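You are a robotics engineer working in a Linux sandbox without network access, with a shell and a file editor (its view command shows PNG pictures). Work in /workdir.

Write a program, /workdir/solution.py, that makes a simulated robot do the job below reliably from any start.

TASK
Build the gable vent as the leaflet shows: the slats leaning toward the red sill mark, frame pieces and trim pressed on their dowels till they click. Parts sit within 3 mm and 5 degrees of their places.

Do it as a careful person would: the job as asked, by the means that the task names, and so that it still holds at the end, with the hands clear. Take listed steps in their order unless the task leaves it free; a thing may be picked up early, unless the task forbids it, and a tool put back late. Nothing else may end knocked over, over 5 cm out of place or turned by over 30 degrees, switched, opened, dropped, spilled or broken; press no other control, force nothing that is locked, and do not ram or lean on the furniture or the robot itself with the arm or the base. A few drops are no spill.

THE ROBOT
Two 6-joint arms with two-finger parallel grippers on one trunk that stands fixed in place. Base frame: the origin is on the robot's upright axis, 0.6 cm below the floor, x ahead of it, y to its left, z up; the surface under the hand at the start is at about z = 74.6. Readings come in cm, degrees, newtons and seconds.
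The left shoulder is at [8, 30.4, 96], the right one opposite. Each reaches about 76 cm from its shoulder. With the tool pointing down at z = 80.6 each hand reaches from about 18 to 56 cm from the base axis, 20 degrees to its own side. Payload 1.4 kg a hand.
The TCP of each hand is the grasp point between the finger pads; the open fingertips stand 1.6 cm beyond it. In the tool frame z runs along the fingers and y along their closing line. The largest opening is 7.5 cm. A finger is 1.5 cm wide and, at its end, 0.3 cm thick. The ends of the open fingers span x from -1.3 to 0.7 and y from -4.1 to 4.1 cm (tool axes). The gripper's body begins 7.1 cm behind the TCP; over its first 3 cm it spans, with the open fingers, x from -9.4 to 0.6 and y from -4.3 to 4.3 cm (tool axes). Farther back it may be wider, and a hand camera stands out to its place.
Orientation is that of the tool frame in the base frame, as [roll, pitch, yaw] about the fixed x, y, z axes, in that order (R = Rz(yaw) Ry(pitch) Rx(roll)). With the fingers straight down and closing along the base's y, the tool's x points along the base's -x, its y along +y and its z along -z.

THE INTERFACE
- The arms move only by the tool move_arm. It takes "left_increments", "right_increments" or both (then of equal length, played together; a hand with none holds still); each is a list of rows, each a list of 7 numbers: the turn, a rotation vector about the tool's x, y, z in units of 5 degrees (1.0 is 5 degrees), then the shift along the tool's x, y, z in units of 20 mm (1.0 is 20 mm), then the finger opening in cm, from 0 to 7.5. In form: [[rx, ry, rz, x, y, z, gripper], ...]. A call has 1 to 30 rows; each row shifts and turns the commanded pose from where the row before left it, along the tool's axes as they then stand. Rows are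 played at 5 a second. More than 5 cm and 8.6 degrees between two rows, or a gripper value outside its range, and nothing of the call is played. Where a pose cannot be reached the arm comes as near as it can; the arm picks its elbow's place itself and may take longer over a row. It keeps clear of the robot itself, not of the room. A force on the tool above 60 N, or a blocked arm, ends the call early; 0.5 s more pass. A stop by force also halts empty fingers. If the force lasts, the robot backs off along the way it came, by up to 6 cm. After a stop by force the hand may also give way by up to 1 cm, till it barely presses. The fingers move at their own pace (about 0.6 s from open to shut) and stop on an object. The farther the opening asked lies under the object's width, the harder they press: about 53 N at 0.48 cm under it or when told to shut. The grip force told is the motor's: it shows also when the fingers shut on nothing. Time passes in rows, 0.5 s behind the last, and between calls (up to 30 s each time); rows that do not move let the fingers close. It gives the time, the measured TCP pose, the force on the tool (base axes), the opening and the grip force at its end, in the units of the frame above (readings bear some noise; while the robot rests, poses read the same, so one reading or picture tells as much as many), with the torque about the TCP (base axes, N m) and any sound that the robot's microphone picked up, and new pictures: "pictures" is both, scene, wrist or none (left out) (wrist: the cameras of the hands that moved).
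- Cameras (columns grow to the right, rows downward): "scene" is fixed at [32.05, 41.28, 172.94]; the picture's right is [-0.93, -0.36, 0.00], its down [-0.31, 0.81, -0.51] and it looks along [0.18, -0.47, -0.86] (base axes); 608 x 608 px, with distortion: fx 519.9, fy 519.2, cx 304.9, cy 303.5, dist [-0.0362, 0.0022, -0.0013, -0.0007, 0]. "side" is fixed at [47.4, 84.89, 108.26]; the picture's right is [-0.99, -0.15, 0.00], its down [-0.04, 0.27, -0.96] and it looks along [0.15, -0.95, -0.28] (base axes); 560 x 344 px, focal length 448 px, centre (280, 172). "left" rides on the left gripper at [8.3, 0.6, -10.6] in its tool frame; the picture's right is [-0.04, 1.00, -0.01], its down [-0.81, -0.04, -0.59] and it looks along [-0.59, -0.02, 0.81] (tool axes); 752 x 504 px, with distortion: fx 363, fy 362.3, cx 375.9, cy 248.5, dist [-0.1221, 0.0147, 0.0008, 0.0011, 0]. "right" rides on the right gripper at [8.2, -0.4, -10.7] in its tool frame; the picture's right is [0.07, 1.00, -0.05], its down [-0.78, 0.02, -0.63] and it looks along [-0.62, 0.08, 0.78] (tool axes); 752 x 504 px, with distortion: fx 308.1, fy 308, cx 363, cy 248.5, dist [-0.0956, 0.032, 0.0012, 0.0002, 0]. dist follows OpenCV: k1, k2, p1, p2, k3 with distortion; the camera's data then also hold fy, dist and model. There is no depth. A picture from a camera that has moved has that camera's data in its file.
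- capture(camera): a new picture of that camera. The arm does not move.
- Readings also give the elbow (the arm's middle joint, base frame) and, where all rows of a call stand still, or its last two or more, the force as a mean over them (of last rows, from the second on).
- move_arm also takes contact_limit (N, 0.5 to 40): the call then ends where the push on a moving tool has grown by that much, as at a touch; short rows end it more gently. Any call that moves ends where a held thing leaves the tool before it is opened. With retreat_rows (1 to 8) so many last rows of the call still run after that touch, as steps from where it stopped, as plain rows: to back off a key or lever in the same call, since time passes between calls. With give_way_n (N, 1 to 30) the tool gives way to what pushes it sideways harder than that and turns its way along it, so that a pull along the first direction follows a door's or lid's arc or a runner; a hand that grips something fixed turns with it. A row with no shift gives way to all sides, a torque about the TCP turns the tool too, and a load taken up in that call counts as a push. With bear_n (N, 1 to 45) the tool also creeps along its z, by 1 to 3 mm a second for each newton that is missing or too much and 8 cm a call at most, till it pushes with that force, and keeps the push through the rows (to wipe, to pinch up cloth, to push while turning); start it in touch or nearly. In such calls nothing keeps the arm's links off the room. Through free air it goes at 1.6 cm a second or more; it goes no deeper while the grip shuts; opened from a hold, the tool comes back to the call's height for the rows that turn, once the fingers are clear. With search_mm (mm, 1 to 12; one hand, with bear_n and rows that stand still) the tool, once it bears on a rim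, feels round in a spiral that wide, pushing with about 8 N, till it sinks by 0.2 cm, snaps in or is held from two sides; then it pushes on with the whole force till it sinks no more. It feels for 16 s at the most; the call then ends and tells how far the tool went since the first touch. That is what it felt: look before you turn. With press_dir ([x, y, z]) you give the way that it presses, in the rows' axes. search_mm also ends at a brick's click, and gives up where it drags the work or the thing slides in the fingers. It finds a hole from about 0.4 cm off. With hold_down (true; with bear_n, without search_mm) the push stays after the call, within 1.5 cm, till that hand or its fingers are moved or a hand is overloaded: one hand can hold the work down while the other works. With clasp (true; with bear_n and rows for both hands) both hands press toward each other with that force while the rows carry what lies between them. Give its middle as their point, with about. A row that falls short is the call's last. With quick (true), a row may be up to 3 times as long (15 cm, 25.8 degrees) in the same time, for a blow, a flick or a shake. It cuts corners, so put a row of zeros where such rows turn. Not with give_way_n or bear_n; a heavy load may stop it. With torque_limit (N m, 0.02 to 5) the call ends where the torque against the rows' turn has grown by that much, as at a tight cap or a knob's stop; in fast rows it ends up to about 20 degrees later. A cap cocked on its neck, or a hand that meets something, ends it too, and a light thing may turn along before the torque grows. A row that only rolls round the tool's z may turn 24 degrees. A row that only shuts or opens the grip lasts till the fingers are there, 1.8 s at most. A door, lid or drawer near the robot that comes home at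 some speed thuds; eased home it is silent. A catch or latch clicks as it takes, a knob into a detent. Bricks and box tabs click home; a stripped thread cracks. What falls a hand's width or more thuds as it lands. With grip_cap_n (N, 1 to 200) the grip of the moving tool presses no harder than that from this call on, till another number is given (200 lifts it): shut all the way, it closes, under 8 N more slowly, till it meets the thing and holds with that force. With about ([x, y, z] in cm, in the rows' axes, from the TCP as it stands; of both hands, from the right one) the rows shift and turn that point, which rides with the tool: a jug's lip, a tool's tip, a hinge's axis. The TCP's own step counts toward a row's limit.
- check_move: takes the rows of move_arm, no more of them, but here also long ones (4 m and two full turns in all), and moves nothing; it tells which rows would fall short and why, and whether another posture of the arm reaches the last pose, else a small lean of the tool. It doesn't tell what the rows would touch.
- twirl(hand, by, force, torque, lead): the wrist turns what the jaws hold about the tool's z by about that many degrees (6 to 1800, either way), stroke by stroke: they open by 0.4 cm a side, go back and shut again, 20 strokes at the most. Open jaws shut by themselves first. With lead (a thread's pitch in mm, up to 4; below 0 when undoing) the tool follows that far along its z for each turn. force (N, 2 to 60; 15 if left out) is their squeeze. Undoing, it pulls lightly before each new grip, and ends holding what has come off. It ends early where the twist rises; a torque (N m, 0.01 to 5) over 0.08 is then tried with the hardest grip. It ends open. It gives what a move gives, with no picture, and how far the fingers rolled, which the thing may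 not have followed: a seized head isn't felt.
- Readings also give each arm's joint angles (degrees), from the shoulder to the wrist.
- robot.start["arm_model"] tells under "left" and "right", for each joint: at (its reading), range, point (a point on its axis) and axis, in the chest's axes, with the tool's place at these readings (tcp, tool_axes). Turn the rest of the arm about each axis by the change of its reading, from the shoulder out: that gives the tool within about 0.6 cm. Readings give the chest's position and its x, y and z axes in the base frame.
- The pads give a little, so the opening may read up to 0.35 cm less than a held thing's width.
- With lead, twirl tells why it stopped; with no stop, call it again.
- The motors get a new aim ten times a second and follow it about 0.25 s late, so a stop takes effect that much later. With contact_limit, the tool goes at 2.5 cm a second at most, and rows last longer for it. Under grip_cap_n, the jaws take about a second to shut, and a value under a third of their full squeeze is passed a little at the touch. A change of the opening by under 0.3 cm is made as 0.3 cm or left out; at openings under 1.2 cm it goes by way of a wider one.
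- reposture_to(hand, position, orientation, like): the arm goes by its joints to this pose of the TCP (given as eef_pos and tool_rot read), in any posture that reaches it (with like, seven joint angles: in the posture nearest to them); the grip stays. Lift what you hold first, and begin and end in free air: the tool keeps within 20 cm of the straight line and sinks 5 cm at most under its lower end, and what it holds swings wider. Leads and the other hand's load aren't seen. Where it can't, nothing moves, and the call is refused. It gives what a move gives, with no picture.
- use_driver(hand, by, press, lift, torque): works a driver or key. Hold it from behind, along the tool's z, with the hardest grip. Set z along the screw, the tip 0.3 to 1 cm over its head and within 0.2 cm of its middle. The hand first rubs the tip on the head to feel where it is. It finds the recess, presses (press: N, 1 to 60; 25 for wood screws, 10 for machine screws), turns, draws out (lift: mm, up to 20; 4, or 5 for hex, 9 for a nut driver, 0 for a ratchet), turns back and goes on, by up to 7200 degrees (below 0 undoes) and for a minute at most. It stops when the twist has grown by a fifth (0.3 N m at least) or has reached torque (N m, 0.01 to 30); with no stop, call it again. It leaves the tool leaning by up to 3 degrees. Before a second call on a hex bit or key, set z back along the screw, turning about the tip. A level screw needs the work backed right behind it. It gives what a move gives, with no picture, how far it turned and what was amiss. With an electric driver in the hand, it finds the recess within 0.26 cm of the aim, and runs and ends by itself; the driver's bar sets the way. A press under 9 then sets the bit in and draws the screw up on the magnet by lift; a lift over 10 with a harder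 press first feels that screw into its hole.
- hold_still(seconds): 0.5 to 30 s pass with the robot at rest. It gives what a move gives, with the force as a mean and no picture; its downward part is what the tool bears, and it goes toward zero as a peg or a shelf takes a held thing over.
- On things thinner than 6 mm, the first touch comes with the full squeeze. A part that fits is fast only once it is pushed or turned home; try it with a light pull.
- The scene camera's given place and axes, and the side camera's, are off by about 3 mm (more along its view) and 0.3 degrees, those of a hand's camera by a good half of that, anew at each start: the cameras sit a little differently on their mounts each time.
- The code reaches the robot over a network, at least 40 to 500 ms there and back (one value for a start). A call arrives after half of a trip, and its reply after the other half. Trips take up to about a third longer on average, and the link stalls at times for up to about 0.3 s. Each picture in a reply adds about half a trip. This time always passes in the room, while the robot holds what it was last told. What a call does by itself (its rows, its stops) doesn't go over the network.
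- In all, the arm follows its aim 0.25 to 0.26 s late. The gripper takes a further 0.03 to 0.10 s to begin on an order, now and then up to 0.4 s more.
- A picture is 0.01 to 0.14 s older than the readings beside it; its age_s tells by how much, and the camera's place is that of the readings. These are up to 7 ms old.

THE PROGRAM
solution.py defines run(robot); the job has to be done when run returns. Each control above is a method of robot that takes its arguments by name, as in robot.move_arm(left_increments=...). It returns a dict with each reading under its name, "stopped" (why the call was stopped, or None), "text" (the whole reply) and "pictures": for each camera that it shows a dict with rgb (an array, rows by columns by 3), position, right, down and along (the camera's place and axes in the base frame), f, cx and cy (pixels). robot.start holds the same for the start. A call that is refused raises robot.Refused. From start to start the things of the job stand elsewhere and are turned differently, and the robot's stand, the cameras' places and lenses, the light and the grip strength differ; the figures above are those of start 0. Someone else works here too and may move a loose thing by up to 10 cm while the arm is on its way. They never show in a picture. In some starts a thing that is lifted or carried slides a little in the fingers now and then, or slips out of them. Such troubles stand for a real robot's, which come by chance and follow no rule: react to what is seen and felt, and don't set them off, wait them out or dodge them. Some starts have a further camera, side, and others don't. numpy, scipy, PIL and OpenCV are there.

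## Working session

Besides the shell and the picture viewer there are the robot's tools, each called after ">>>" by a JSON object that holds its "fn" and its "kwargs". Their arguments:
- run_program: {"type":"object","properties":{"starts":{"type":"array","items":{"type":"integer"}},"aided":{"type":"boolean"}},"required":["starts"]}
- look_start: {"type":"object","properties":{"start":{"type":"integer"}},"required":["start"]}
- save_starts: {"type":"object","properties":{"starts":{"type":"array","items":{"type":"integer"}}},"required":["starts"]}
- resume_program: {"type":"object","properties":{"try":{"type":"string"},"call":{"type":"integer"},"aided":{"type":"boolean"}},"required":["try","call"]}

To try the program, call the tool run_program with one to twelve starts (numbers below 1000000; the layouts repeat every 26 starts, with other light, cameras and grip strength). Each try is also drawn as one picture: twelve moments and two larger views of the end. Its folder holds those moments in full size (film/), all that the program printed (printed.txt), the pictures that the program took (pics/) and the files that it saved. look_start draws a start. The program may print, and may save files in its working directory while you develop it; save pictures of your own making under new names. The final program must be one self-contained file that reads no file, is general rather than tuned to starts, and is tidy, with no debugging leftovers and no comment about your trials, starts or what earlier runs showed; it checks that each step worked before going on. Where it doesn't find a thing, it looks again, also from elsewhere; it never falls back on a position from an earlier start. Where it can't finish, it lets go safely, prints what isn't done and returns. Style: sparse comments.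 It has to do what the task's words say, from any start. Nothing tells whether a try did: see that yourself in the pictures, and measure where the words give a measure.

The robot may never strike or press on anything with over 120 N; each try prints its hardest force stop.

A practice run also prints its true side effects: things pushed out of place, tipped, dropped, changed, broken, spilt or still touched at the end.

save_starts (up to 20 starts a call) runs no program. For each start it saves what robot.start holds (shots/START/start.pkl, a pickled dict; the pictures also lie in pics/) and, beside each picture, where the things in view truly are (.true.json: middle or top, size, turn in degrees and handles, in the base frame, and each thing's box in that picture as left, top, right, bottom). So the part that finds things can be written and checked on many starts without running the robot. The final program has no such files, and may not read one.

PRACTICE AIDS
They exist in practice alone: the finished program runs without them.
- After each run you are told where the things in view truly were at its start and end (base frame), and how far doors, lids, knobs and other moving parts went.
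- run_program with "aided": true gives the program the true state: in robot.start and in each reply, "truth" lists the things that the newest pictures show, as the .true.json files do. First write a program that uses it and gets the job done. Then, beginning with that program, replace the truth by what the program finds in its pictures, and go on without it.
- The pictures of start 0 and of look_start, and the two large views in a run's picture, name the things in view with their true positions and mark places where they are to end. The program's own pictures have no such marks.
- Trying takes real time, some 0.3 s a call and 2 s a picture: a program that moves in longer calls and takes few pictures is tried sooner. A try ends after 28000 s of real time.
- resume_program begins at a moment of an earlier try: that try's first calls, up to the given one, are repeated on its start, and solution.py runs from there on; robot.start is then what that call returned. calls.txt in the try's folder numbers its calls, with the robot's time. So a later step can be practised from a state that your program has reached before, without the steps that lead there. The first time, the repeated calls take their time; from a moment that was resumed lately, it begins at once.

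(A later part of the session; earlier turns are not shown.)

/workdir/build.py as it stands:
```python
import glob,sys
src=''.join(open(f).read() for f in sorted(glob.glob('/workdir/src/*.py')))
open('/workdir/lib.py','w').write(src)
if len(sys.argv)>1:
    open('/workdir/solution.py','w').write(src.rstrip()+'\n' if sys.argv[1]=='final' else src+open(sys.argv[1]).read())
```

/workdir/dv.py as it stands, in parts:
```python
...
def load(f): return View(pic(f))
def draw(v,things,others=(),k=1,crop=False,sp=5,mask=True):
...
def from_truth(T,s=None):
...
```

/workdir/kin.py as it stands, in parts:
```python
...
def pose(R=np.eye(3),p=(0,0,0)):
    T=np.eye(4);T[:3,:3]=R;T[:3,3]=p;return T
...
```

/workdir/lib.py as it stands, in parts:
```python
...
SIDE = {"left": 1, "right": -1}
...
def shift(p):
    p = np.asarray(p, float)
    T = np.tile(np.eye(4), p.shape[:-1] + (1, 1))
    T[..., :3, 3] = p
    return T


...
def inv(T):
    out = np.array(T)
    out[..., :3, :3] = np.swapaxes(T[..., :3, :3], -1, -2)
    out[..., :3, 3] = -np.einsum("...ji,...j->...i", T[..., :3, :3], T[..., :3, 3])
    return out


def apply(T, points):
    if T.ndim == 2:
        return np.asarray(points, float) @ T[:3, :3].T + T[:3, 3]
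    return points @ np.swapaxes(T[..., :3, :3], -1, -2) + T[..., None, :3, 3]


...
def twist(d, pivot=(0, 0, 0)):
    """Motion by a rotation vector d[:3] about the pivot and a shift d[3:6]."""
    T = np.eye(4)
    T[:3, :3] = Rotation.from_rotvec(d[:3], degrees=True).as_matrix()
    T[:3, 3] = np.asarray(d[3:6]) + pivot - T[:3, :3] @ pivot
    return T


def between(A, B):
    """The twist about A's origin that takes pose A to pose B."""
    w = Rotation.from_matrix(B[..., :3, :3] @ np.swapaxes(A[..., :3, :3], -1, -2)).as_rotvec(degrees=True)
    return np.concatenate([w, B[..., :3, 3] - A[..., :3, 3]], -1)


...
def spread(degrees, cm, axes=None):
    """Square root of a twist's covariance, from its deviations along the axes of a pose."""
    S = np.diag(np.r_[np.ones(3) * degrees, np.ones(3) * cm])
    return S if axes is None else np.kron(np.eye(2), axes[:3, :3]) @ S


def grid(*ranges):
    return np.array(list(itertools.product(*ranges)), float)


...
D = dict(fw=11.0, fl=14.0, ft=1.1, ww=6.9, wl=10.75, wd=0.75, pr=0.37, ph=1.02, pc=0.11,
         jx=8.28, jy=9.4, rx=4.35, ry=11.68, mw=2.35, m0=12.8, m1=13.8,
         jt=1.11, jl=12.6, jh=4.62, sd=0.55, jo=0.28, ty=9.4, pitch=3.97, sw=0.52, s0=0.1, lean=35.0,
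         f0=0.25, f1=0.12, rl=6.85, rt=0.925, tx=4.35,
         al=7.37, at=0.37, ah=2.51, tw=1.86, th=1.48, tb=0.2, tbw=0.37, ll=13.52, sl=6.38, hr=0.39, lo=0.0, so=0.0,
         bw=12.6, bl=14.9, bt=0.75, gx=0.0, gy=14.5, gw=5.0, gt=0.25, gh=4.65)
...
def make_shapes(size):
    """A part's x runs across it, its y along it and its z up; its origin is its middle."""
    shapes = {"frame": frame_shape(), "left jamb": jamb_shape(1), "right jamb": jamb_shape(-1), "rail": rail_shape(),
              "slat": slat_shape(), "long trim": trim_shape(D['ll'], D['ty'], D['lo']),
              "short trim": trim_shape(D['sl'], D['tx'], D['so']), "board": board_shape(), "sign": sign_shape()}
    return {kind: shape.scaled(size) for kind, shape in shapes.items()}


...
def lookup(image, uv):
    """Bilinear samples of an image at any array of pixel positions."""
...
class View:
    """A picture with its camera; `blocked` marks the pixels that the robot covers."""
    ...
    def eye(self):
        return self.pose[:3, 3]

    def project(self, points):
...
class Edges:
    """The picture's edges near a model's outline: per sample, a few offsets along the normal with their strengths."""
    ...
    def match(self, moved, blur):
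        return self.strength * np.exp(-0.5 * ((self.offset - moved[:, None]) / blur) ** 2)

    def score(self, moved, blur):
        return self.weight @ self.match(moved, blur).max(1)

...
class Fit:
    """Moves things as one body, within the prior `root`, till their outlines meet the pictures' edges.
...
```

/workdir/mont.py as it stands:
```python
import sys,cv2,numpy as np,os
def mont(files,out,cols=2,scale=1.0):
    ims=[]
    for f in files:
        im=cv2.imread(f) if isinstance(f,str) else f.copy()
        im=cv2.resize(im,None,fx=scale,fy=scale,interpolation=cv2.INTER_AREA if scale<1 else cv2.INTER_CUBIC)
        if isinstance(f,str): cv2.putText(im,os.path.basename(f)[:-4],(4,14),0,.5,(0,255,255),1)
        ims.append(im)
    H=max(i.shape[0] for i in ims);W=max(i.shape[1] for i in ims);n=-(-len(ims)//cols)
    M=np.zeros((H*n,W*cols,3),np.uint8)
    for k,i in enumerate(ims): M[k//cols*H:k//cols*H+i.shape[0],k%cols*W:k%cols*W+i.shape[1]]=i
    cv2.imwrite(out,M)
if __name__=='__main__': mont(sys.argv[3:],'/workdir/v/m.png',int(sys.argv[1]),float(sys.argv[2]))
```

>>> {"fn": "run_program", "kwargs": {"starts": [0,1,2,3,4,5,6,7,8,9,10,11], "aided": true}}

```text
start 0: the program ran to its end; ended at 64 s after 32 calls; force stops 0; side effects: none; picture: runs/009_start0/film.png
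truly, at the start (base frame, cm): screened back frame middle [58.8, -15.2, 75.6], turned -94.0 degrees; cedar slat middle [32.6, -37.8, 77.9], turned 98.0 degrees; cedar slat middle [36.8, -36.8, 77.9], turned 90.0 degrees; cedar slat middle [40.3, -36.8, 77.9], turned 90.0 degrees; cedar slat middle [43.9, -36.8, 77.9], turned 90.0 degrees; cedar slat middle [47.4, -36.8, 77.9], turned 90.0 degrees; left jamb middle [47.8, 17.9, 78.2], turned 84.0 degrees; right jamb middle [51.5, 8.0, 78.2], turned -102.0 degrees; frame rail middle [51.9, -36.8, 78.2], turned -99.0 degrees; frame rail middle [58.8, -35.8, 78.2], turned 82.0 degrees; long trim middle [55.6, 30.6, 76.1], turned -91.0 degrees; long trim middle [49.3, 24.3, 76.1], turned 82.0 degrees; short trim middle [34.7, -50.7, 76.1], turned 12.0 degrees; short trim middle [61.3, -52.7, 76.1], turned 104.0 degrees; slat board middle [46.1, -41.3, 76.9], turned -90.0 degrees; jamb board middle [48.6, 20.4, 76.9], turned -97.0 degrees
truly, at the end (base frame, cm): screened back frame middle [58.8, -15.2, 75.6], turned -94.0 degrees; cedar slat middle [32.6, -37.8, 77.9], turned 98.0 degrees; cedar slat middle [36.8, -36.8, 77.9], turned 90.0 degrees; cedar slat middle [40.3, -36.8, 77.9], turned 90.0 degrees; cedar slat middle [43.9, -36.8, 77.9], turned 90.0 degrees; cedar slat middle [47.4, -36.8, 77.9], turned 90.0 degrees; left jamb middle [47.8, 17.9, 78.2], turned 84.0 degrees; right jamb middle [51.5, 8.0, 78.2], turned -102.0 degrees; frame rail middle [51.9, -36.8, 78.2], turned -99.0 degrees; frame rail middle [58.8, -35.8, 78.2], turned 82.0 degrees; long trim middle [55.6, 30.6, 76.1], turned -91.0 degrees; long trim middle [49.3, 24.3, 76.1], turned 82.0 degrees; short trim middle [34.7, -50.7, 76.1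], turned 12.0 degrees; short trim middle [61.3, -52.7, 76.1], turned 104.0 degrees; jamb board middle [48.6, 20.4, 76.9], turned -97.0 degrees; slat board middle [46.1, -41.3, 76.9], turned -90.0 degrees

start 1: the program ran to its end; ended at 43 s after 25 calls; force stops 0; side effects: none; picture: runs/009_start1/film.png
truly, at the start (base frame, cm): screened back frame middle [56.8, 0.7, 75.0], turned -88.0 degrees; cedar slat middle [38.3, -25.8, 77.4], turned 82.0 degrees; cedar slat middle [41.7, -27.2, 77.4], turned 82.0 degrees; cedar slat middle [45.3, -27.7, 77.4], turned 82.0 degrees; cedar slat middle [48.9, -28.3, 77.4], turned 82.0 degrees; cedar slat middle [51.2, -28.5, 77.4], turned 82.0 degrees; left jamb middle [43.3, 27.5, 77.7], turned 96.0 degrees; right jamb middle [41.7, 19.3, 77.7], turned 107.0 degrees; frame rail middle [57.5, -30.7, 77.7], turned 93.0 degrees; frame rail middle [67.0, -26.5, 75.8], turned 37.0 degrees; long trim middle [48.8, 42.8, 75.6], turned -74.0 degrees; long trim middle [45.0, 34.5, 75.6], turned 99.0 degrees; short trim middle [40.4, -42.6, 75.6], turned -157.0 degrees; short trim middle [67.8, -38.3, 75.2], turned 72.0 degrees; jamb board middle [46.6, 32.3, 76.3], turned -73.0 degrees; slat board middle [50.5, -33.2, 76.3], turned -98.0 degrees
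truly, at the end (base frame, cm): screened back frame middle [56.8, 0.7, 75.0], turned -88.0 degrees; cedar slat middle [38.3, -25.8, 77.4], turned 82.0 degrees; cedar slat middle [41.7, -27.2, 77.4], turned 82.0 degrees; cedar slat middle [45.3, -27.7, 77.4], turned 82.0 degrees; cedar slat middle [48.9, -28.3, 77.4], turned 82.0 degrees; cedar slat middle [51.2, -28.5, 77.4], turned 82.0 degrees; left jamb middle [43.3, 27.5, 77.7], turned 96.0 degrees; right jamb middle [41.7, 19.3, 77.7], turned 107.0 degrees; frame rail middle [57.5, -30.7, 77.7], turned 93.0 degrees; frame rail middle [67.0, -26.5, 75.8], turned 37.0 degrees; long trim middle [48.8, 42.8, 75.6], turned -74.0 degrees; long trim middle [45.0, 34.5, 75.6], turned 99.0 degrees; short trim middle [40.4, -42.6, 75.6], turned -157.0 degrees; short trim middle [67.8, -38.3, 75.2], turned 72.0 degrees; jamb board middle [46.6, 32.3, 76.3], turned -73.0 degrees; slat board middle [50.5, -33.2, 76.3], turned -98.0 degrees

start 2: the program ran to its end; ended at 47 s after 25 calls; force stops 0; side effects: none; picture: runs/009_start2/film.png
truly, at the start (base frame, cm): screened back frame middle [50.3, 6.9, 76.0], turned -6.0 degrees; cedar slat middle [34.6, -23.8, 78.2], turned 98.0 degrees; cedar slat middle [38.1, -23.3, 78.2], turned 98.0 degrees; cedar slat middle [41.6, -22.8, 78.2], turned -82.0 degrees; cedar slat middle [45.1, -22.4, 78.2], turned 98.0 degrees; cedar slat middle [48.5, -21.9, 78.2], turned 98.0 degrees; left jamb middle [31.7, 32.6, 76.9], turned -158.0 degrees; right jamb middle [37.2, 26.8, 78.6], turned 97.0 degrees; frame rail middle [51.9, -21.6, 78.6], turned 94.0 degrees; frame rail middle [56.6, -19.5, 78.6], turned 98.0 degrees; long trim middle [40.2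, 45.8, 76.5], turned 88.0 degrees; long trim middle [38.2, 39.6, 76.5], turned 91.0 degrees; short trim middle [38.7, -39.3, 76.5], turned 38.0 degrees; short trim middle [68.4, -32.5, 76.1], turned -177.0 degrees; slat board middle [47.9, -26.5, 77.2], turned -82.0 degrees; jamb board middle [38.8, 36.3, 77.2], turned -89.0 degrees
truly, at the end (base frame, cm): screened back frame middle [50.3, 6.9, 76.0], turned -6.0 degrees; cedar slat middle [34.6, -23.8, 78.2], turned 98.0 degrees; cedar slat middle [38.1, -23.3, 78.2], turned 98.0 degrees; cedar slat middle [41.6, -22.8, 78.2], turned -82.0 degrees; cedar slat middle [45.1, -22.4, 78.2], turned 98.0 degrees; cedar slat middle [48.5, -21.9, 78.2], turned 98.0 degrees; left jamb middle [31.7, 32.6, 76.9], turned -158.0 degrees; right jamb middle [37.2, 26.8, 78.6], turned 97.0 degrees; frame rail middle [51.9, -21.6, 78.6], turned 94.0 degrees; frame rail middle [56.6, -19.5, 78.6], turned 98.0 degrees; long trim middle [40.2, 45.8, 76.5], turned 88.0 degrees; long trim middle [38.2, 39.6, 76.5], turned 91.0 degrees; short trim middle [38.7, -39.3, 76.5], turned 38.0 degrees; short trim middle [68.4, -32.5, 76.1], turned -177.0 degrees; jamb board middle [38.8, 36.3, 77.2], turned -89.0 degrees; slat board middle [47.9, -26.5, 77.2], turned -82.0 degrees

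start 3: the program ran to its end; ended at 50 s after 25 calls; force stops 0; side effects: none; picture: runs/009_start3/film.png
truly, at the start (base frame, cm): screened back frame middle [52.3, -11.6, 75.1], turned -169.0 degrees; cedar slat middle [32.8, -38.2, 77.3], turned 96.0 degrees; cedar slat middle [36.3, -37.8, 77.3], turned 96.0 degrees; cedar slat middle [39.8, -37.4, 77.3], turned 96.0 degrees; cedar slat middle [43.3, -37.1, 77.3], turned 96.0 degrees; cedar slat middle [46.8, -36.7, 77.3], turned 96.0 degrees; left jamb middle [29.5, 11.0, 75.9], turned -96.0 degrees; right jamb middle [48.2, 13.9, 75.9], turned -110.0 degrees; frame rail middle [50.6, -37.2, 77.6], turned 103.0 degrees; frame rail middle [54.8, -37.6, 77.6], turned -75.0 degrees; long trim middle [50.8, 32.5, 75.6], turned 82.0 degrees; long trim middle [46.4, 25.3, 75.6], turned 81.0 degrees; short trim middle [36.3, -53.5, 75.6], turned 113.0 degrees; short trim middle [54.0, -50.3, 75.6], turned -173.0 degrees; slat board middle [45.9, -41.3, 76.3], turned -84.0 degrees; jamb board middle [45.7, 23.3, 76.3], turned -95.0 degrees
truly, at the end (base frame, cm): screened back frame middle [52.3, -11.6, 75.1], turned -169.0 degrees; cedar slat middle [32.8, -38.2, 77.3], turned 96.0 degrees; cedar slat middle [36.3, -37.8, 77.3], turned 96.0 degrees; cedar slat middle [39.8, -37.4, 77.3], turned 96.0 degrees; cedar slat middle [43.3, -37.1, 77.3], turned 96.0 degrees; cedar slat middle [46.8, -36.7, 77.3], turned 96.0 degrees; left jamb middle [29.5, 11.0, 75.9], turned -96.0 degrees; right jamb middle [48.2, 13.9, 75.9], turned -110.0 degrees; frame rail middle [50.6, -37.2, 77.6], turned 103.0 degrees; frame rail middle [54.8, -37.6, 77.6], turned -75.0 degrees; long trim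 middle [50.8, 32.5, 75.6], turned 82.0 degrees; long trim middle [46.4, 25.3, 75.6], turned 81.0 degrees; short trim middle [36.3, -53.5, 75.6], turned 113.0 degrees; short trim middle [54.0, -50.3, 75.6], turned -173.0 degrees; slat board middle [45.9, -41.3, 76.3], turned -84.0 degrees

start 4: the program ran to its end; ended at 49 s after 25 calls; force stops 0; side effects: none; picture: runs/009_start4/film.png
truly, at the start (base frame, cm): screened back frame middle [64.6, -2.6, 76.1], turned 172.0 degrees; cedar slat middle [34.1, -28.3, 78.4], turned 90.0 degrees; cedar slat middle [37.7, -28.3, 78.4], turned 90.0 degrees; cedar slat middle [41.4, -28.3, 78.4], turned 90.0 degrees; cedar slat middle [43.5, -30.5, 78.4], turned 91.0 degrees; cedar slat middle [48.6, -28.2, 78.4], turned 90.0 degrees; left jamb middle [52.4, 25.3, 78.7], turned 91.0 degrees; right jamb middle [52.8, 18.5, 78.7], turned 81.0 degrees; frame rail middle [33.2, -44.8, 76.8], turned 67.0 degrees; frame rail middle [65.3, -25.0, 76.5], turned 1.0 degrees; long trim middle [60.5, 42.5, 76.4], turned 60.0 degrees; long trim middle [54.8, 31.3, 76.6], turned 90.0 degrees; short trim middle [44.7, -44.4, 76.6], turned 177.0 degrees; short trim middle [65.9, -41.1, 76.3], turned -12.0 degrees; slat board middle [47.3, -32.8, 77.4], turned -90.0 degrees; jamb board middle [55.0, 27.8, 77.4], turned -95.0 degrees
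truly, at the end (base frame, cm): screened back frame middle [64.6, -2.6, 76.1], turned 172.0 degrees; cedar slat middle [34.1, -28.3, 78.4], turned 90.0 degrees; cedar slat middle [37.7, -28.3, 78.4], turned 90.0 degrees; cedar slat middle [41.4, -28.3, 78.4], turned 90.0 degrees; cedar slat middle [43.5, -30.5, 78.4], turned 91.0 degrees; cedar slat middle [48.6, -28.2, 78.4], turned 90.0 degrees; left jamb middle [52.4, 25.3, 78.7], turned 91.0 degrees; right jamb middle [52.8, 18.5, 78.7], turned 81.0 degrees; frame rail middle [33.2, -44.8, 76.8], turned 67.0 degrees; frame rail middle [65.3, -25.0, 76.5], turned 1.0 degrees; long trim middle [60.5, 42.5, 76.4], turned 60.0 degrees; long trim middle [54.8, 31.3, 76.6], turned 90.0 degrees; short trim middle [44.7, -44.4, 76.6], turned 177.0 degrees; short trim middle [65.9, -41.1, 76.3], turned -12.0 degrees; slat board middle [47.3, -32.8, 77.4], turned -90.0 degrees

start 5: the program ran to its end; ended at 46 s after 25 calls; force stops 0; side effects: none; picture: runs/009_start5/film.png
truly, at the start (base frame, cm): screened back frame middle [59.4, -7.3, 75.7], turned -79.0 degrees; cedar slat middle [37.6, -29.0, 78.1], turned 73.0 degrees; cedar slat middle [41.1, -30.0, 78.1], turned 73.0 degrees; cedar slat middle [44.6, -31.1, 78.1], turned 73.0 degrees; cedar slat middle [48.1, -32.1, 78.1], turned 73.0 degrees; cedar slat middle [51.6, -33.2, 78.1], turned 73.0 degrees; left jamb middle [50.6, 13.8, 78.4], turned 88.0 degrees; right jamb middle [47.6, 21.2, 78.4], turned -103.0 degrees; frame rail middle [55.0, -33.0, 78.4], turned 73.0 degrees; frame rail middle [65.4, -26.3, 76.2], turned -146.0 degrees; long trim middle [51.9, 34.9, 76.3], turned 75.0 degrees; long trim middle [50.4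, 28.8, 76.3], turned 80.0 degrees; short trim middle [43.2, -47.8, 76.3], turned 148.0 degrees; short trim middle [56.1, -49.3, 76.3], turned -49.0 degrees; jamb board middle [50.3, 25.3, 77.0], turned -100.0 degrees; slat board middle [49.0, -37.2, 77.0], turned -107.0 degrees
truly, at the end (base frame, cm): screened back frame middle [59.4, -7.3, 75.7], turned -79.0 degrees; cedar slat middle [37.6, -29.0, 78.1], turned 73.0 degrees; cedar slat middle [41.1, -30.0, 78.1], turned 73.0 degrees; cedar slat middle [44.6, -31.1, 78.1], turned 73.0 degrees; cedar slat middle [48.1, -32.1, 78.1], turned 73.0 degrees; cedar slat middle [51.6, -33.2, 78.1], turned 73.0 degrees; left jamb middle [50.6, 13.8, 78.4], turned 88.0 degrees; right jamb middle [47.6, 21.2, 78.4], turned -103.0 degrees; frame rail middle [55.0, -33.0, 78.4], turned 73.0 degrees; frame rail middle [65.4, -26.3, 76.2], turned -146.0 degrees; long trim middle [51.9, 34.9, 76.3], turned 75.0 degrees; long trim middle [50.4, 28.8, 76.3], turned 80.0 degrees; short trim middle [43.2, -47.8, 76.3], turned 148.0 degrees; short trim middle [56.1, -49.3, 76.3], turned -49.0 degrees; slat board middle [49.0, -37.2, 77.0], turned -107.0 degrees; jamb board middle [50.3, 25.3, 77.0], turned -100.0 degrees

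start 6: the program ran to its end; ended at 48 s after 25 calls; force stops 0; side effects: none; picture: runs/009_start6/film.png
truly, at the start (base frame, cm): screened back frame middle [53.4, 0.6, 75.9], turned 95.0 degrees; cedar slat middle [35.4, -26.5, 78.3], turned 97.0 degrees; cedar slat middle [39.1, -26.0, 78.3], turned 97.0 degrees; cedar slat middle [42.9, -25.5, 78.3], turned 97.0 degrees; cedar slat middle [46.6, -25.1, 78.3], turned 97.0 degrees; cedar slat middle [50.4, -24.6, 78.3], turned 97.0 degrees; left jamb middle [42.7, 18.1, 78.7], turned -93.0 degrees; right jamb middle [43.2, 23.5, 78.7], turned -85.0 degrees; frame rail middle [54.6, -25.4, 78.7], turned -81.0 degrees; frame rail middle [58.2, -23.2, 78.7], turned 104.0 degrees; long trim middle [42.5, 40.4, 76.5], turned 94.0 degrees; long trim middle [42.3, 32.0, 76.5], turned -87.0 degrees; short trim middle [51.8, -41.5, 76.5], turned -20.0 degrees; short trim middle [66.8, -34.9, 76.4], turned -7.0 degrees; jamb board middle [43.8, 29.7, 77.2], turned -86.0 degrees; slat board middle [49.6, -29.5, 77.2], turned -83.0 degrees
truly, at the end (base frame, cm): screened back frame middle [53.4, 0.6, 75.9], turned 95.0 degrees; cedar slat middle [35.4, -26.5, 78.3], turned 97.0 degrees; cedar slat middle [39.1, -26.0, 78.3], turned 97.0 degrees; cedar slat middle [42.9, -25.5, 78.3], turned 97.0 degrees; cedar slat middle [46.6, -25.1, 78.3], turned 97.0 degrees; cedar slat middle [50.4, -24.6, 78.3], turned 97.0 degrees; left jamb middle [42.7, 18.1, 78.7], turned -93.0 degrees; right jamb middle [43.2, 23.5, 78.7], turned -85.0 degrees; frame rail middle [54.6, -25.4, 78.7], turned -81.0 degrees; frame rail middle [58.2, -23.2, 78.7], turned 104.0 degrees; long trim middle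 [42.5, 40.4, 76.5], turned 94.0 degrees; long trim middle [42.3, 32.0, 76.5], turned -87.0 degrees; short trim middle [51.8, -41.5, 76.5], turned -20.0 degrees; short trim middle [66.8, -34.9, 76.4], turned -7.0 degrees; jamb board middle [43.8, 29.7, 77.2], turned -86.0 degrees; slat board middle [49.6, -29.5, 77.2], turned -83.0 degrees

start 7: the program ran to its end; ended at 54 s after 25 calls; force stops 0; side effects: none; picture: runs/009_start7/film.png
truly, at the start (base frame, cm): screened back frame middle [64.0, -12.7, 74.9], turned 0.0 degrees; cedar slat middle [35.5, -37.9, 77.3], turned 80.0 degrees; cedar slat middle [39.2, -38.5, 77.3], turned 81.0 degrees; cedar slat middle [43.0, -39.0, 77.3], turned 81.0 degrees; cedar slat middle [46.7, -39.6, 77.3], turned 81.0 degrees; cedar slat middle [50.4, -40.2, 77.3], turned 81.0 degrees; left jamb middle [50.6, 15.5, 77.6], turned 87.0 degrees; right jamb middle [53.3, 8.4, 77.6], turned -89.0 degrees; frame rail middle [53.8, -39.2, 77.6], turned 77.0 degrees; frame rail middle [60.8, -40.9, 77.6], turned -87.0 degrees; long trim middle [47.9, 29.6, 75.4], turned -87.0 degrees; long trim middle [52.1, 22.2, 75.4], turned 87.0 degrees; short trim middle [34.5, -52.4, 75.4], turned -176.0 degrees; short trim middle [52.0, -56.4, 75.4], turned 170.0 degrees; jamb board middle [53.6, 19.6, 76.2], turned -90.0 degrees; slat board middle [48.3, -44.7, 76.2], turned -99.0 degrees
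truly, at the end (base frame, cm): screened back frame middle [64.0, -12.7, 74.9], turned 0.0 degrees; cedar slat middle [35.5, -37.9, 77.3], turned 80.0 degrees; cedar slat middle [39.2, -38.5, 77.3], turned 81.0 degrees; cedar slat middle [43.0, -39.0, 77.3], turned 81.0 degrees; cedar slat middle [46.7, -39.6, 77.3], turned 81.0 degrees; cedar slat middle [50.4, -40.2, 77.3], turned 81.0 degrees; left jamb middle [50.6, 15.5, 77.6], turned 87.0 degrees; right jamb middle [53.3, 8.4, 77.6], turned -89.0 degrees; frame rail middle [53.8, -39.2, 77.6], turned 77.0 degrees; frame rail middle [60.8, -40.9, 77.6], turned -87.0 degrees; long trim middle [47.9, 29.6, 75.4], turned -87.0 degrees; long trim middle [52.1, 22.2, 75.4], turned 87.0 degrees; short trim middle [34.5, -52.4, 75.4], turned -176.0 degrees; short trim middle [52.0, -56.4, 75.4], turned 170.0 degrees; slat board middle [48.3, -44.7, 76.2], turned -99.0 degrees

start 8: the program ran to its end; ended at 50 s after 25 calls; force stops 0; side effects: none; picture: runs/009_start8/film.png
truly, at the start (base frame, cm): screened back frame middle [58.8, -9.8, 75.8], turned -97.0 degrees; cedar slat middle [28.3, -33.1, 78.2], turned 90.0 degrees; cedar slat middle [32.1, -33.1, 78.2], turned 90.0 degrees; cedar slat middle [35.9, -33.2, 78.2], turned 90.0 degrees; cedar slat middle [39.6, -33.2, 78.2], turned 90.0 degrees; cedar slat middle [43.4, -33.2, 78.2], turned 90.0 degrees; left jamb middle [48.7, 15.3, 78.6], turned -82.0 degrees; right jamb middle [48.4, 23.0, 78.6], turned -85.0 degrees; frame rail middle [59.3, -33.4, 77.7], turned 90.0 degrees; frame rail middle [51.2, -32.6, 76.6], turned 59.0 degrees; long trim middle [48.6, 36.0, 76.4], turned 93.0 degrees; long trim middle [48.3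, 29.4, 76.4], turned -86.0 degrees; short trim middle [35.2, -51.2, 76.4], turned 29.0 degrees; short trim middle [46.3, -48.3, 76.4], turned -96.0 degrees; slat board middle [42.0, -38.0, 77.2], turned -90.0 degrees; jamb board middle [49.7, 25.3, 77.2], turned -87.0 degrees
truly, at the end (base frame, cm): screened back frame middle [58.8, -9.8, 75.8], turned -97.0 degrees; cedar slat middle [28.3, -33.1, 78.2], turned 90.0 degrees; cedar slat middle [32.1, -33.1, 78.2], turned 90.0 degrees; cedar slat middle [35.9, -33.2, 78.2], turned 90.0 degrees; cedar slat middle [39.6, -33.2, 78.2], turned 90.0 degrees; cedar slat middle [43.4, -33.2, 78.2], turned 90.0 degrees; left jamb middle [48.7, 15.3, 78.6], turned -82.0 degrees; right jamb middle [48.4, 23.0, 78.6], turned -85.0 degrees; frame rail middle [59.3, -33.4, 77.7], turned 90.0 degrees; frame rail middle [51.2, -32.6, 76.6], turned 59.0 degrees; long trim middle [48.6, 36.0, 76.4], turned 93.0 degrees; long trim middle [48.3, 29.4, 76.4], turned -86.0 degrees; short trim middle [35.2, -51.2, 76.4], turned 29.0 degrees; short trim middle [46.3, -48.3, 76.4], turned -96.0 degrees; slat board middle [42.0, -38.0, 77.2], turned -90.0 degrees

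start 9: the program ran to its end; ended at 47 s after 25 calls; force stops 0; side effects: none; picture: runs/009_start9/film.png
truly, at the start (base frame, cm): screened back frame middle [54.2, 0.6, 75.1], turned -87.0 degrees; cedar slat middle [33.3, -26.0, 77.5], turned 84.0 degrees; cedar slat middle [36.9, -26.3, 77.5], turned 84.0 degrees; cedar slat middle [40.6, -26.7, 77.5], turned -96.0 degrees; cedar slat middle [44.0, -29.6, 77.5], turned 84.0 degrees; cedar slat middle [47.9, -27.5, 77.5], turned 84.0 degrees; left jamb middle [42.6, 26.5, 77.8], turned 83.0 degrees; right jamb middle [37.2, 19.5, 77.8], turned -90.0 degrees; frame rail middle [51.8, -28.9, 77.8], turned 96.0 degrees; frame rail middle [58.9, -18.6, 75.6], turned -148.0 degrees; long trim middle [43.2, 41.7, 75.6], turned 68.0 degrees; long trim middle [42.6, 32.1, 75.6], turned 81.0 degrees; short trim middle [37.2, -42.8, 75.6], turned 97.0 degrees; short trim middle [51.1, -44.0, 75.6], turned 83.0 degrees; jamb board middle [44.5, 29.0, 76.4], turned -91.0 degrees; slat board middle [46.1, -32.0, 76.4], turned -96.0 degrees
truly, at the end (base frame, cm): screened back frame middle [54.2, 0.6, 75.1], turned -87.0 degrees; cedar slat middle [33.3, -26.0, 77.5], turned 84.0 degrees; cedar slat middle [36.9, -26.3, 77.5], turned 84.0 degrees; cedar slat middle [40.6, -26.7, 77.5], turned -96.0 degrees; cedar slat middle [44.0, -29.6, 77.5], turned 84.0 degrees; cedar slat middle [47.9, -27.5, 77.5], turned 84.0 degrees; left jamb middle [42.6, 26.5, 77.8], turned 83.0 degrees; right jamb middle [37.2, 19.5, 77.8], turned -90.0 degrees; frame rail middle [51.8, -28.9, 77.8], turned 96.0 degrees; frame rail middle [58.9, -18.6, 75.6], turned -148.0 degrees; long trim middle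 [43.2, 41.7, 75.6], turned 68.0 degrees; long trim middle [42.6, 32.1, 75.6], turned 81.0 degrees; short trim middle [37.2, -42.8, 75.6], turned 97.0 degrees; short trim middle [51.1, -44.0, 75.6], turned 83.0 degrees; slat board middle [46.1, -32.0, 76.4], turned -96.0 degrees; jamb board middle [44.5, 29.0, 76.4], turned -91.0 degrees

start 10: the program ran to its end; ended at 54 s after 25 calls; force stops 0; side effects: none; picture: runs/009_start10/film.png
truly, at the start (base frame, cm): screened back frame middle [57.0, 8.3, 74.3], turned -81.0 degrees; cedar slat middle [34.8, -24.4, 76.7], turned 102.0 degrees; cedar slat middle [38.5, -23.6, 76.7], turned 102.0 degrees; cedar slat middle [42.1, -22.8, 76.7], turned 102.0 degrees; cedar slat middle [45.7, -22.0, 76.7], turned 102.0 degrees; cedar slat middle [49.4, -21.2, 76.7], turned 102.0 degrees; left jamb middle [45.1, 31.2, 77.0], turned 99.0 degrees; right jamb middle [44.3, 22.5, 77.0], turned 105.0 degrees; frame rail middle [53.0, -19.7, 77.0], turned 92.0 degrees; frame rail middle [64.7, -13.1, 74.8], turned 132.0 degrees; long trim middle [48.2, 47.2, 74.8], turned -69.0 degrees; long trim middle [44.2, 37.2, 74.8], turned 101.0 degrees; short trim middle [44.0, -39.9, 74.8], turned -128.0 degrees; short trim middle [59.2, -37.3, 74.8], turned 85.0 degrees; slat board middle [49.0, -26.1, 75.6], turned -78.0 degrees; jamb board middle [45.0, 35.0, 75.6], turned -81.0 degrees
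truly, at the end (base frame, cm): screened back frame middle [57.0, 8.3, 74.3], turned -81.0 degrees; cedar slat middle [34.8, -24.4, 76.7], turned 102.0 degrees; cedar slat middle [38.5, -23.6, 76.7], turned 102.0 degrees; cedar slat middle [42.1, -22.8, 76.7], turned 102.0 degrees; cedar slat middle [45.7, -22.0, 76.7], turned 102.0 degrees; cedar slat middle [49.4, -21.2, 76.7], turned 102.0 degrees; left jamb middle [45.1, 31.2, 77.0], turned 99.0 degrees; right jamb middle [44.3, 22.5, 77.0], turned 105.0 degrees; frame rail middle [53.0, -19.7, 77.0], turned 92.0 degrees; frame rail middle [64.7, -13.1, 74.8], turned 132.0 degrees; long trim middle [48.2, 47.2, 74.8], turned -69.0 degrees; long trim middle [44.2, 37.2, 74.8], turned 101.0 degrees; short trim middle [44.0, -39.9, 74.8], turned -128.0 degrees; short trim middle [59.2, -37.3, 74.8], turned 85.0 degrees; jamb board middle [45.0, 35.0, 75.6], turned -81.0 degrees

start 11: the program ran to its end; ended at 45 s after 25 calls; force stops 0; side effects: none; picture: runs/009_start11/film.png
truly, at the start (base frame, cm): screened back frame middle [62.5, -3.8, 75.5], turned -68.0 degrees; cedar slat middle [35.6, -30.3, 77.7], turned 81.0 degrees; cedar slat middle [39.0, -30.9, 77.7], turned 81.0 degrees; cedar slat middle [42.5, -31.5, 77.7], turned 81.0 degrees; cedar slat middle [46.0, -32.1, 77.7], turned 80.0 degrees; cedar slat middle [48.4, -33.5, 77.7], turned 73.0 degrees; left jamb middle [49.2, 26.1, 78.1], turned -82.0 degrees; right jamb middle [50.6, 18.8, 78.1], turned 92.0 degrees; frame rail middle [52.1, -34.0, 78.1], turned 80.0 degrees; frame rail middle [63.8, -21.6, 75.3], turned 14.0 degrees; long trim middle [52.0, 43.0, 76.0], turned 110.0 degrees; long trim middle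 [47.4, 32.7, 76.0], turned 98.0 degrees; short trim middle [36.1, -45.8, 76.0], turned -104.0 degrees; short trim middle [58.0, -50.4, 76.0], turned 142.0 degrees; slat board middle [47.5, -36.8, 76.7], turned -99.0 degrees; jamb board middle [48.0, 29.7, 76.7], turned -77.0 degrees
truly, at the end (base frame, cm): screened back frame middle [62.5, -3.8, 75.5], turned -68.0 degrees; cedar slat middle [35.6, -30.3, 77.7], turned 81.0 degrees; cedar slat middle [39.0, -30.9, 77.7], turned 81.0 degrees; cedar slat middle [42.5, -31.5, 77.7], turned 81.0 degrees; cedar slat middle [46.0, -32.1, 77.7], turned 80.0 degrees; cedar slat middle [48.4, -33.5, 77.7], turned 73.0 degrees; left jamb middle [49.2, 26.1, 78.1], turned -82.0 degrees; right jamb middle [50.6, 18.8, 78.1], turned 92.0 degrees; frame rail middle [52.1, -34.0, 78.1], turned 80.0 degrees; frame rail middle [63.8, -21.6, 75.3], turned 14.0 degrees; long trim middle [52.0, 43.0, 76.0], turned 110.0 degrees; long trim middle [47.4, 32.7, 76.0], turned 98.0 degrees; short trim middle [36.1, -45.8, 76.0], turned -104.0 degrees; short trim middle [58.0, -50.4, 76.0], turned 142.0 degrees; slat board middle [47.5, -36.8, 76.7], turned -99.0 degrees; jamb board middle [48.0, 29.7, 76.7], turned -77.0 degrees
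```

```bash
cd /workdir
python3 -c "
from dv import *
L=pickle.load(open('runs/009_start0/data.pkl','rb'))
def read(r,h):
    T=shift(r[h+'_eef_pos']);T[:3,:3]=Rotation.from_euler('xyz',r[h+'_tool_rot'],degrees=True).as_matrix();return T
W,s=from_truth(L[0][3]);ims=[]
for (c,p,r,_),(o,a) in zip(L[-3:-1],[((0,4.2,0),X),((-2,0,0),Y)]):
    v=View(p);v.blocked[260:]=1
    f=Fit([v],[t for t in W if t.tilt==0],[],spread(2.5,.5),v.eye+v.pose[:3,2]*13,draws=6000);print(f.change,f.quality);v.pose=inv(f.motion)@v.pose
    T=read(r,'right');k=24
    A,B=np.meshgrid(np.arange(-14,14,1/k),np.arange(-24,4,1/k))
    im=lookup(v.rgb,v.project(apply(T,np.array(o)+A[...,None]*a+B[...,None]*Z)))[...,::-1];im=(255*(im/255)**.55).astype(np.uint8).copy()
    for x in range(-14,14):
        for z in range(-24,4): cv2.circle(im,((x+14)*k,(z+24)*k),3 if x%5==0 and z%5==0 else 1,(255,0,0) if x or z else (0,0,255),-1)
    ims.append(im)
mont(ims,'v/m.png')
"
```

```text
[ 1.05  0.81 -2.67  0.78 -0.5  -0.64] 0.5330649523376713
[ 1.1   0.79 -2.66  0.75 -0.49 -0.6 ] 0.595872768976532
```

View /workdir/v/m.png

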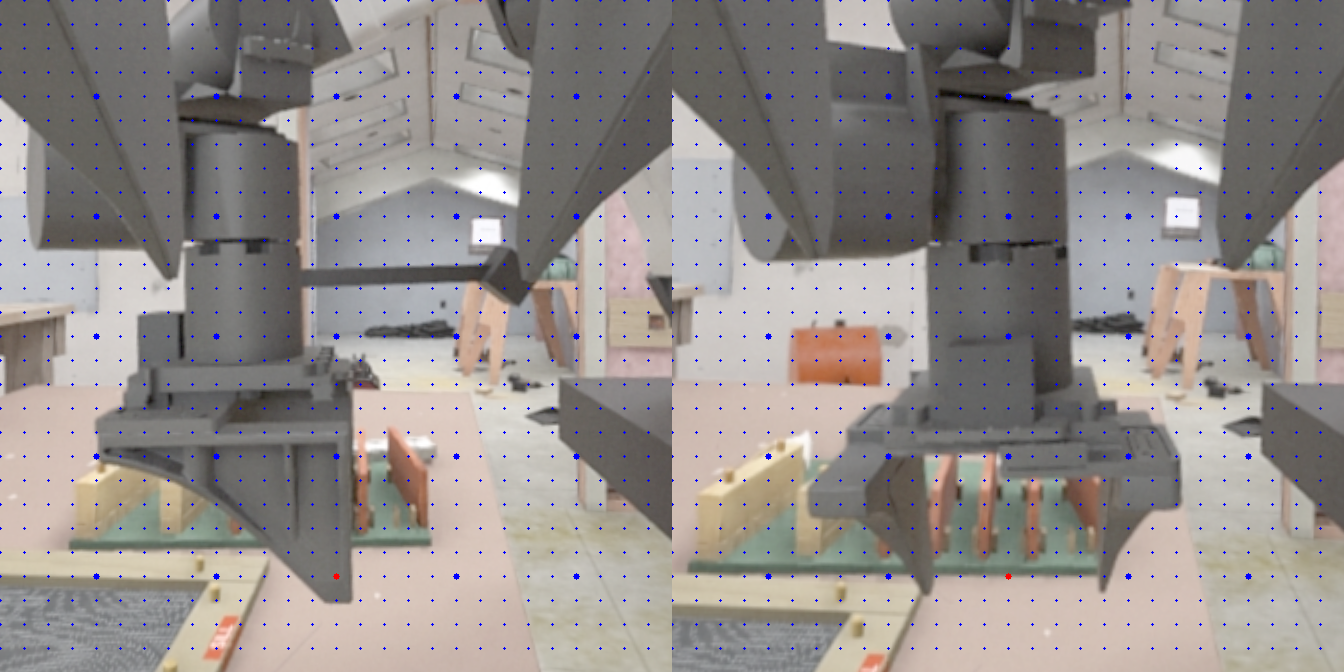

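```bash
cd /workdir && cat > src/d_arm.py <<'E'
# ---------------------------------------------------------------- one arm

# A finger's sections: tool z, tool x of its back edge, thickness.
FINGER = np.array([(1.6, -0.5, 0.3), (-0.4, -2.5, 0.75), (-1.4, -3.5, 1.2), (-2.6, -4.7, 1.9), (-3.7, -6.5, 2.8),
                   (-4.7, -9.4, 3.0), (-6.3, -9.4, 3.0)])
FINGER_FRONT, TIP = 0.68, 1.6


def read_pose(reply, side):
    T = shift(reply[side + "_eef_pos"])
    T[:3, :3] = Rotation.from_euler("xyz", reply[side + "_tool_rot"], degrees=True).as_matrix()
    return T


def hand_hulls(width):
    hulls = [grid((-9.4, FINGER_FRONT), (-5, 5), (-8.6, -5.6))]
    for k, pair in itertools.product((-1, 1), zip(FINGER, FINGER[1:])):
        hulls.append(np.vstack([grid((back, FINGER_FRONT), (k * width / 2, k * (width / 2 + thick)), [z])
                                for z, back, thick in pair]))
    return hulls


def block(view, hulls, margin):
    for hull in hulls:
        if ((hull - view.eye) @ view.pose[:3, 2]).min() > 1:
            shape = cv2.convexHull(view.project(hull).astype(np.int32))
            cv2.fillConvexPoly(view.blocked, shape, 1)
            cv2.polylines(view.blocked, [shape], True, 1, 2 * margin)


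E
python3 build.py; cat > reg.py <<'E'
from dv import *
def views(s,run='009'):
    L=pickle.load(open(glob.glob(f'runs/{run}*_start{s}/data.pkl')[0],'rb'));V=[]
    T={(t['name'],tuple(t['centre'])):t for l in L[:2] for t in l[3]}
    for c,p,r,_ in L:
        v=View(p);v.cam=c;v.r=r;V.append(v);v.read=v.pose.copy()
        for h in SIDE: block(v,[apply(read_pose(r,h),x) for x in hand_hulls(r[h+'_width'])],6)
    return V,list(T.values())
if __name__=='__main__':
  out={}
  for s in range(12):
    V,T=views(s);W,sc=from_truth(T);good=[t for t in W if t.tilt==0];V=[v for v in V if v.cam in SIDE]
    for v in V:
        f=max((Fit([v],good,[],spread(a,.5),v.eye+v.pose[:3,2]*13,draws=8000,rounds=4) for a in (1.5,2.5,3.5)),key=lambda f:f.quality);v.pose=inv(f.motion)@v.pose;v.q=f.quality
    print(s,' '.join(f'{v.q:.2f}' for v in V))
    out[s]=([(v.pose,v.q) for v in V],sc)
    if s==1: mont([draw(v,good) for v in V[2:4]+V[8:10]],'v/m.png')
  pickle.dump(out,open('reg.pkl','wb'))
E
time python3 reg.py
```

```text
0 0.77 0.74 0.78 0.74 0.73 0.74 0.69 0.68 0.70 0.76 0.73 0.72 0.74 0.74 0.75
1 0.78 0.68 0.73 0.63 0.68 0.71 0.63 0.68 0.73 0.70 0.74 0.64
2 0.72 0.78 0.69 0.74 0.71 0.71 0.61 0.65 0.78 0.73 0.69 0.67
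3 0.76 0.69 0.79 0.73 0.63 0.66 0.56 0.69 0.75 0.69 0.73 0.74
4 0.72 0.69 0.62 0.55 0.58 0.70 0.67 0.65 0.74 0.72 0.66 0.69
5 0.75 0.77 0.73 0.74 0.74 0.68 0.65 0.57 0.65 0.75 0.70 0.70
6 0.77 0.71 0.69 0.64 0.72 0.65 0.70 0.68 0.76 0.74 0.70 0.72
7 0.79 0.76 0.69 0.59 0.68 0.76 0.73 0.72 0.66 0.77 0.69 0.75
8 0.71 0.77 0.68 0.71 0.63 0.72 0.68 0.56 0.62 0.67 0.57 0.65
9 0.78 0.74 0.74 0.72 0.71 0.77 0.67 0.66 0.72 0.74 0.70 0.74
10 0.81 0.76 0.70 0.66 0.74 0.69 0.66 0.76 0.69 0.64 0.71 0.71
11 0.73 0.64 0.71 0.70 0.66 0.67 0.62 0.68 0.71 0.55 0.67 0.72
real	1m23.073s
user	1m22.464s
sys	0m0.596s
```

View /workdir/v/m.png

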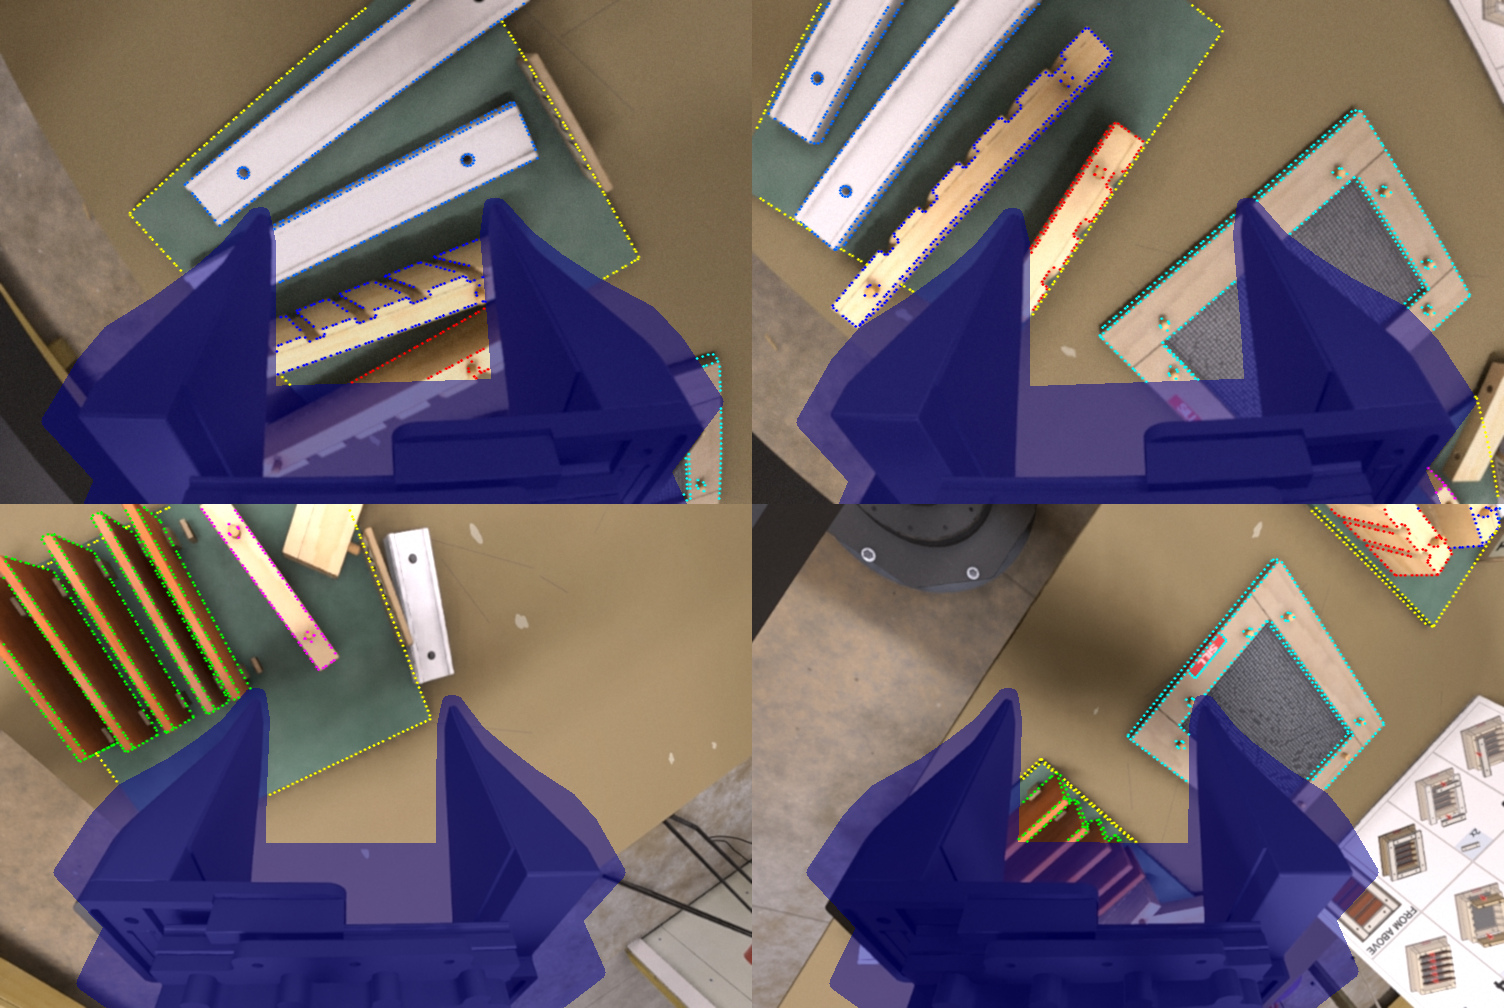

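```bash
cd /workdir && python3 - <<'E'
s=open('src/d_arm.py').read()
s=s.replace("""(-0.4, -2.5, 0.75), (-1.4, -3.5, 1.2), (-2.6, -4.7, 1.9), (-3.7, -6.5, 2.8),
                   (-4.7, -9.4, 3.0), (-6.3, -9.4, 3.0)])""","""(-0.6, -2.6, 0.7), (-1.8, -3.8, 1.1), (-3.2, -5.2, 1.8), (-4.5, -7.0, 2.6),
                   (-5.3, -9.4, 2.9), (-7.1, -9.4, 2.9)])""").replace("(-8.6, -5.6)","(-9.2, -6.4)")
open('src/d_arm.py','w').write(s)
E
python3 build.py; cat > ba.py <<'E'
from reg import *
import lib
R=pickle.load(open('reg.pkl','rb'));S={}
for s in range(12):
    V,T=views(s);W,sc=from_truth(T);V=[v for v in V if v.cam in SIDE]
    for v,(p,q) in zip(V,R[s][0]): v.pose=p
    W=[t for t in W if t.tilt==0]
    if s==0:
        for f in sorted(glob.glob('runs/004_start0/pics/*t.png'))[2:-1]:
            v=load(f[:-4]);v.blocked=[x for x in V if x.cam in f][1].blocked
            g=Fit([v],W,[],spread(2.5,.5),v.eye+v.pose[:3,2]*13,draws=8000);v.pose=inv(g.motion)@v.pose;V.append(v)
    for v in V: del v.smooth
    for t in W: t.p0=t.pose
    S[s]=[V,W,sc]
    if s==7:break
keys=[k for k in D if k not in('fl','gx','gy','gw','gt','gh','lo','so')]
def pts(sh): return np.vstack([sh.points,(sh.dowels[:,None]+sh.dowel_rings.reshape(-1,3)).reshape(-1,3)[::-1]])
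for it in range(7):
    base={k:pts(v) for k,v in make_shapes(1).items()};dP={k:np.zeros(base[k].shape+(len(keys),)) for k in base}
    for j,k in enumerate(keys):
        D[k]+=1e-6
        for n,v in make_shapes(1).items(): dP[n][...,j]=(pts(v)-base[n])/1e-6
        D[k]-=1e-6
    K=len(keys);HG=np.eye(K)/.3**2;bG=np.zeros(K);keep={};qs=[]
    for s,(V,W,sc) in S.items():
        n=K+1+6*len(V)+6*len(W);H=np.eye(n)*1e-2;b=np.zeros(n)
        for j,t in enumerate(W):
            o=K+1+6*len(V)+6*j;w=1/np.array([.1,.1,.3,.03,.03,.05])**2*(.02 if t.kind=='board' else 1)
            H[o:o+6,o:o+6]+=np.diag(w);b[o:o+6]+=w*between(t.pose,t.p0)
            for i,v in enumerate(V):
                e=Edges([v],[t],W,t.middle,spread(.1,.2),5,6 if it<3 else 4)
                if e.count<5: continue
                bl=[2.5,2,1.5,1,.8,.7,.7][it];m=e.match(np.zeros(e.count),bl);tot=m.sum(1);aim=(m*e.offset).sum(1)/(tot+1e-9);w=e.weight*tot/(tot+.15)
                qs.append((e.score(0*aim,1),e.count))
                J=np.c_[np.einsum('na,nak->nk',e.slope@t.pose[:3,:3],dP[t.kind][e.index])*sc,((e.points-t.middle)*e.slope).sum(1)/sc,-np.radians(np.cross(e.points-v.eye,e.slope)),-e.slope,e.jacobian]
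                ix=np.r_[:K+1,K+1+6*i:K+7+6*i,o:o+6];H[np.ix_(ix,ix)]+=(J.T*w)@J;b[ix]+=(J.T*w)@aim
        A=np.linalg.solve(H[K:,K:],np.c_[H[K:,:K],b[K:]]);keep[s]=A
        HG+=H[:K,:K]-H[:K,K:]@A[:,:K];bG+=b[:K]-H[:K,K:]@A[:,K]
    d=np.linalg.solve(HG,bG)
    for k,x in zip(keys,d): D[k]+=x
    for s,(V,W,sc) in S.items():
        x=keep[s][:,K]-keep[s][:,:K]@d;S[s][2]=sc=sc+x[0];sh=make_shapes(sc);x=x[1:].reshape(-1,6)
        for v,y in zip(V+W,x): v.pose=twist(y,v.pose[:3,3])@v.pose
        for t in W: t.shape=sh[t.kind]
    q=np.sum(qs,0);print(it,q[0]/q[1],[round(v[2],4) for v in S.values()] if it==6 else '')
sd=np.sqrt(np.diag(np.linalg.inv(HG)))
print('  '.join(f'{k}={D[k]:.3f}({D[k]/.925:.2f})' for k,e in zip(keys,sd)))
pickle.dump({s:([(v.cam,v.r,v.read,v.pose) for v in V if hasattr(v,'r')],[(t.kind,t.pose) for t in W],sc) for s,(V,W,sc) in S.items()},open('ba.pkl','wb'))
V,W,_=S[0];mont([draw(V[16],W,k=2,mask=False)[:600,100:1450],draw(V[20],W,k=2,mask=False)[:450,:1350]],'v/m.png',1)
E
time python3 ba.py
```

```text
Traceback (most recent call last):
  File "/workdir/ba.py", line 10, in <module>
    v=load(f[:-4]);v.blocked=[x for x in V if x.cam in f][1].blocked
                                              ^^^^^
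AttributeError: 'View' object has no attribute 'cam'

real	0m0.878s
user	0m0.681s
sys	0m0.196s
```

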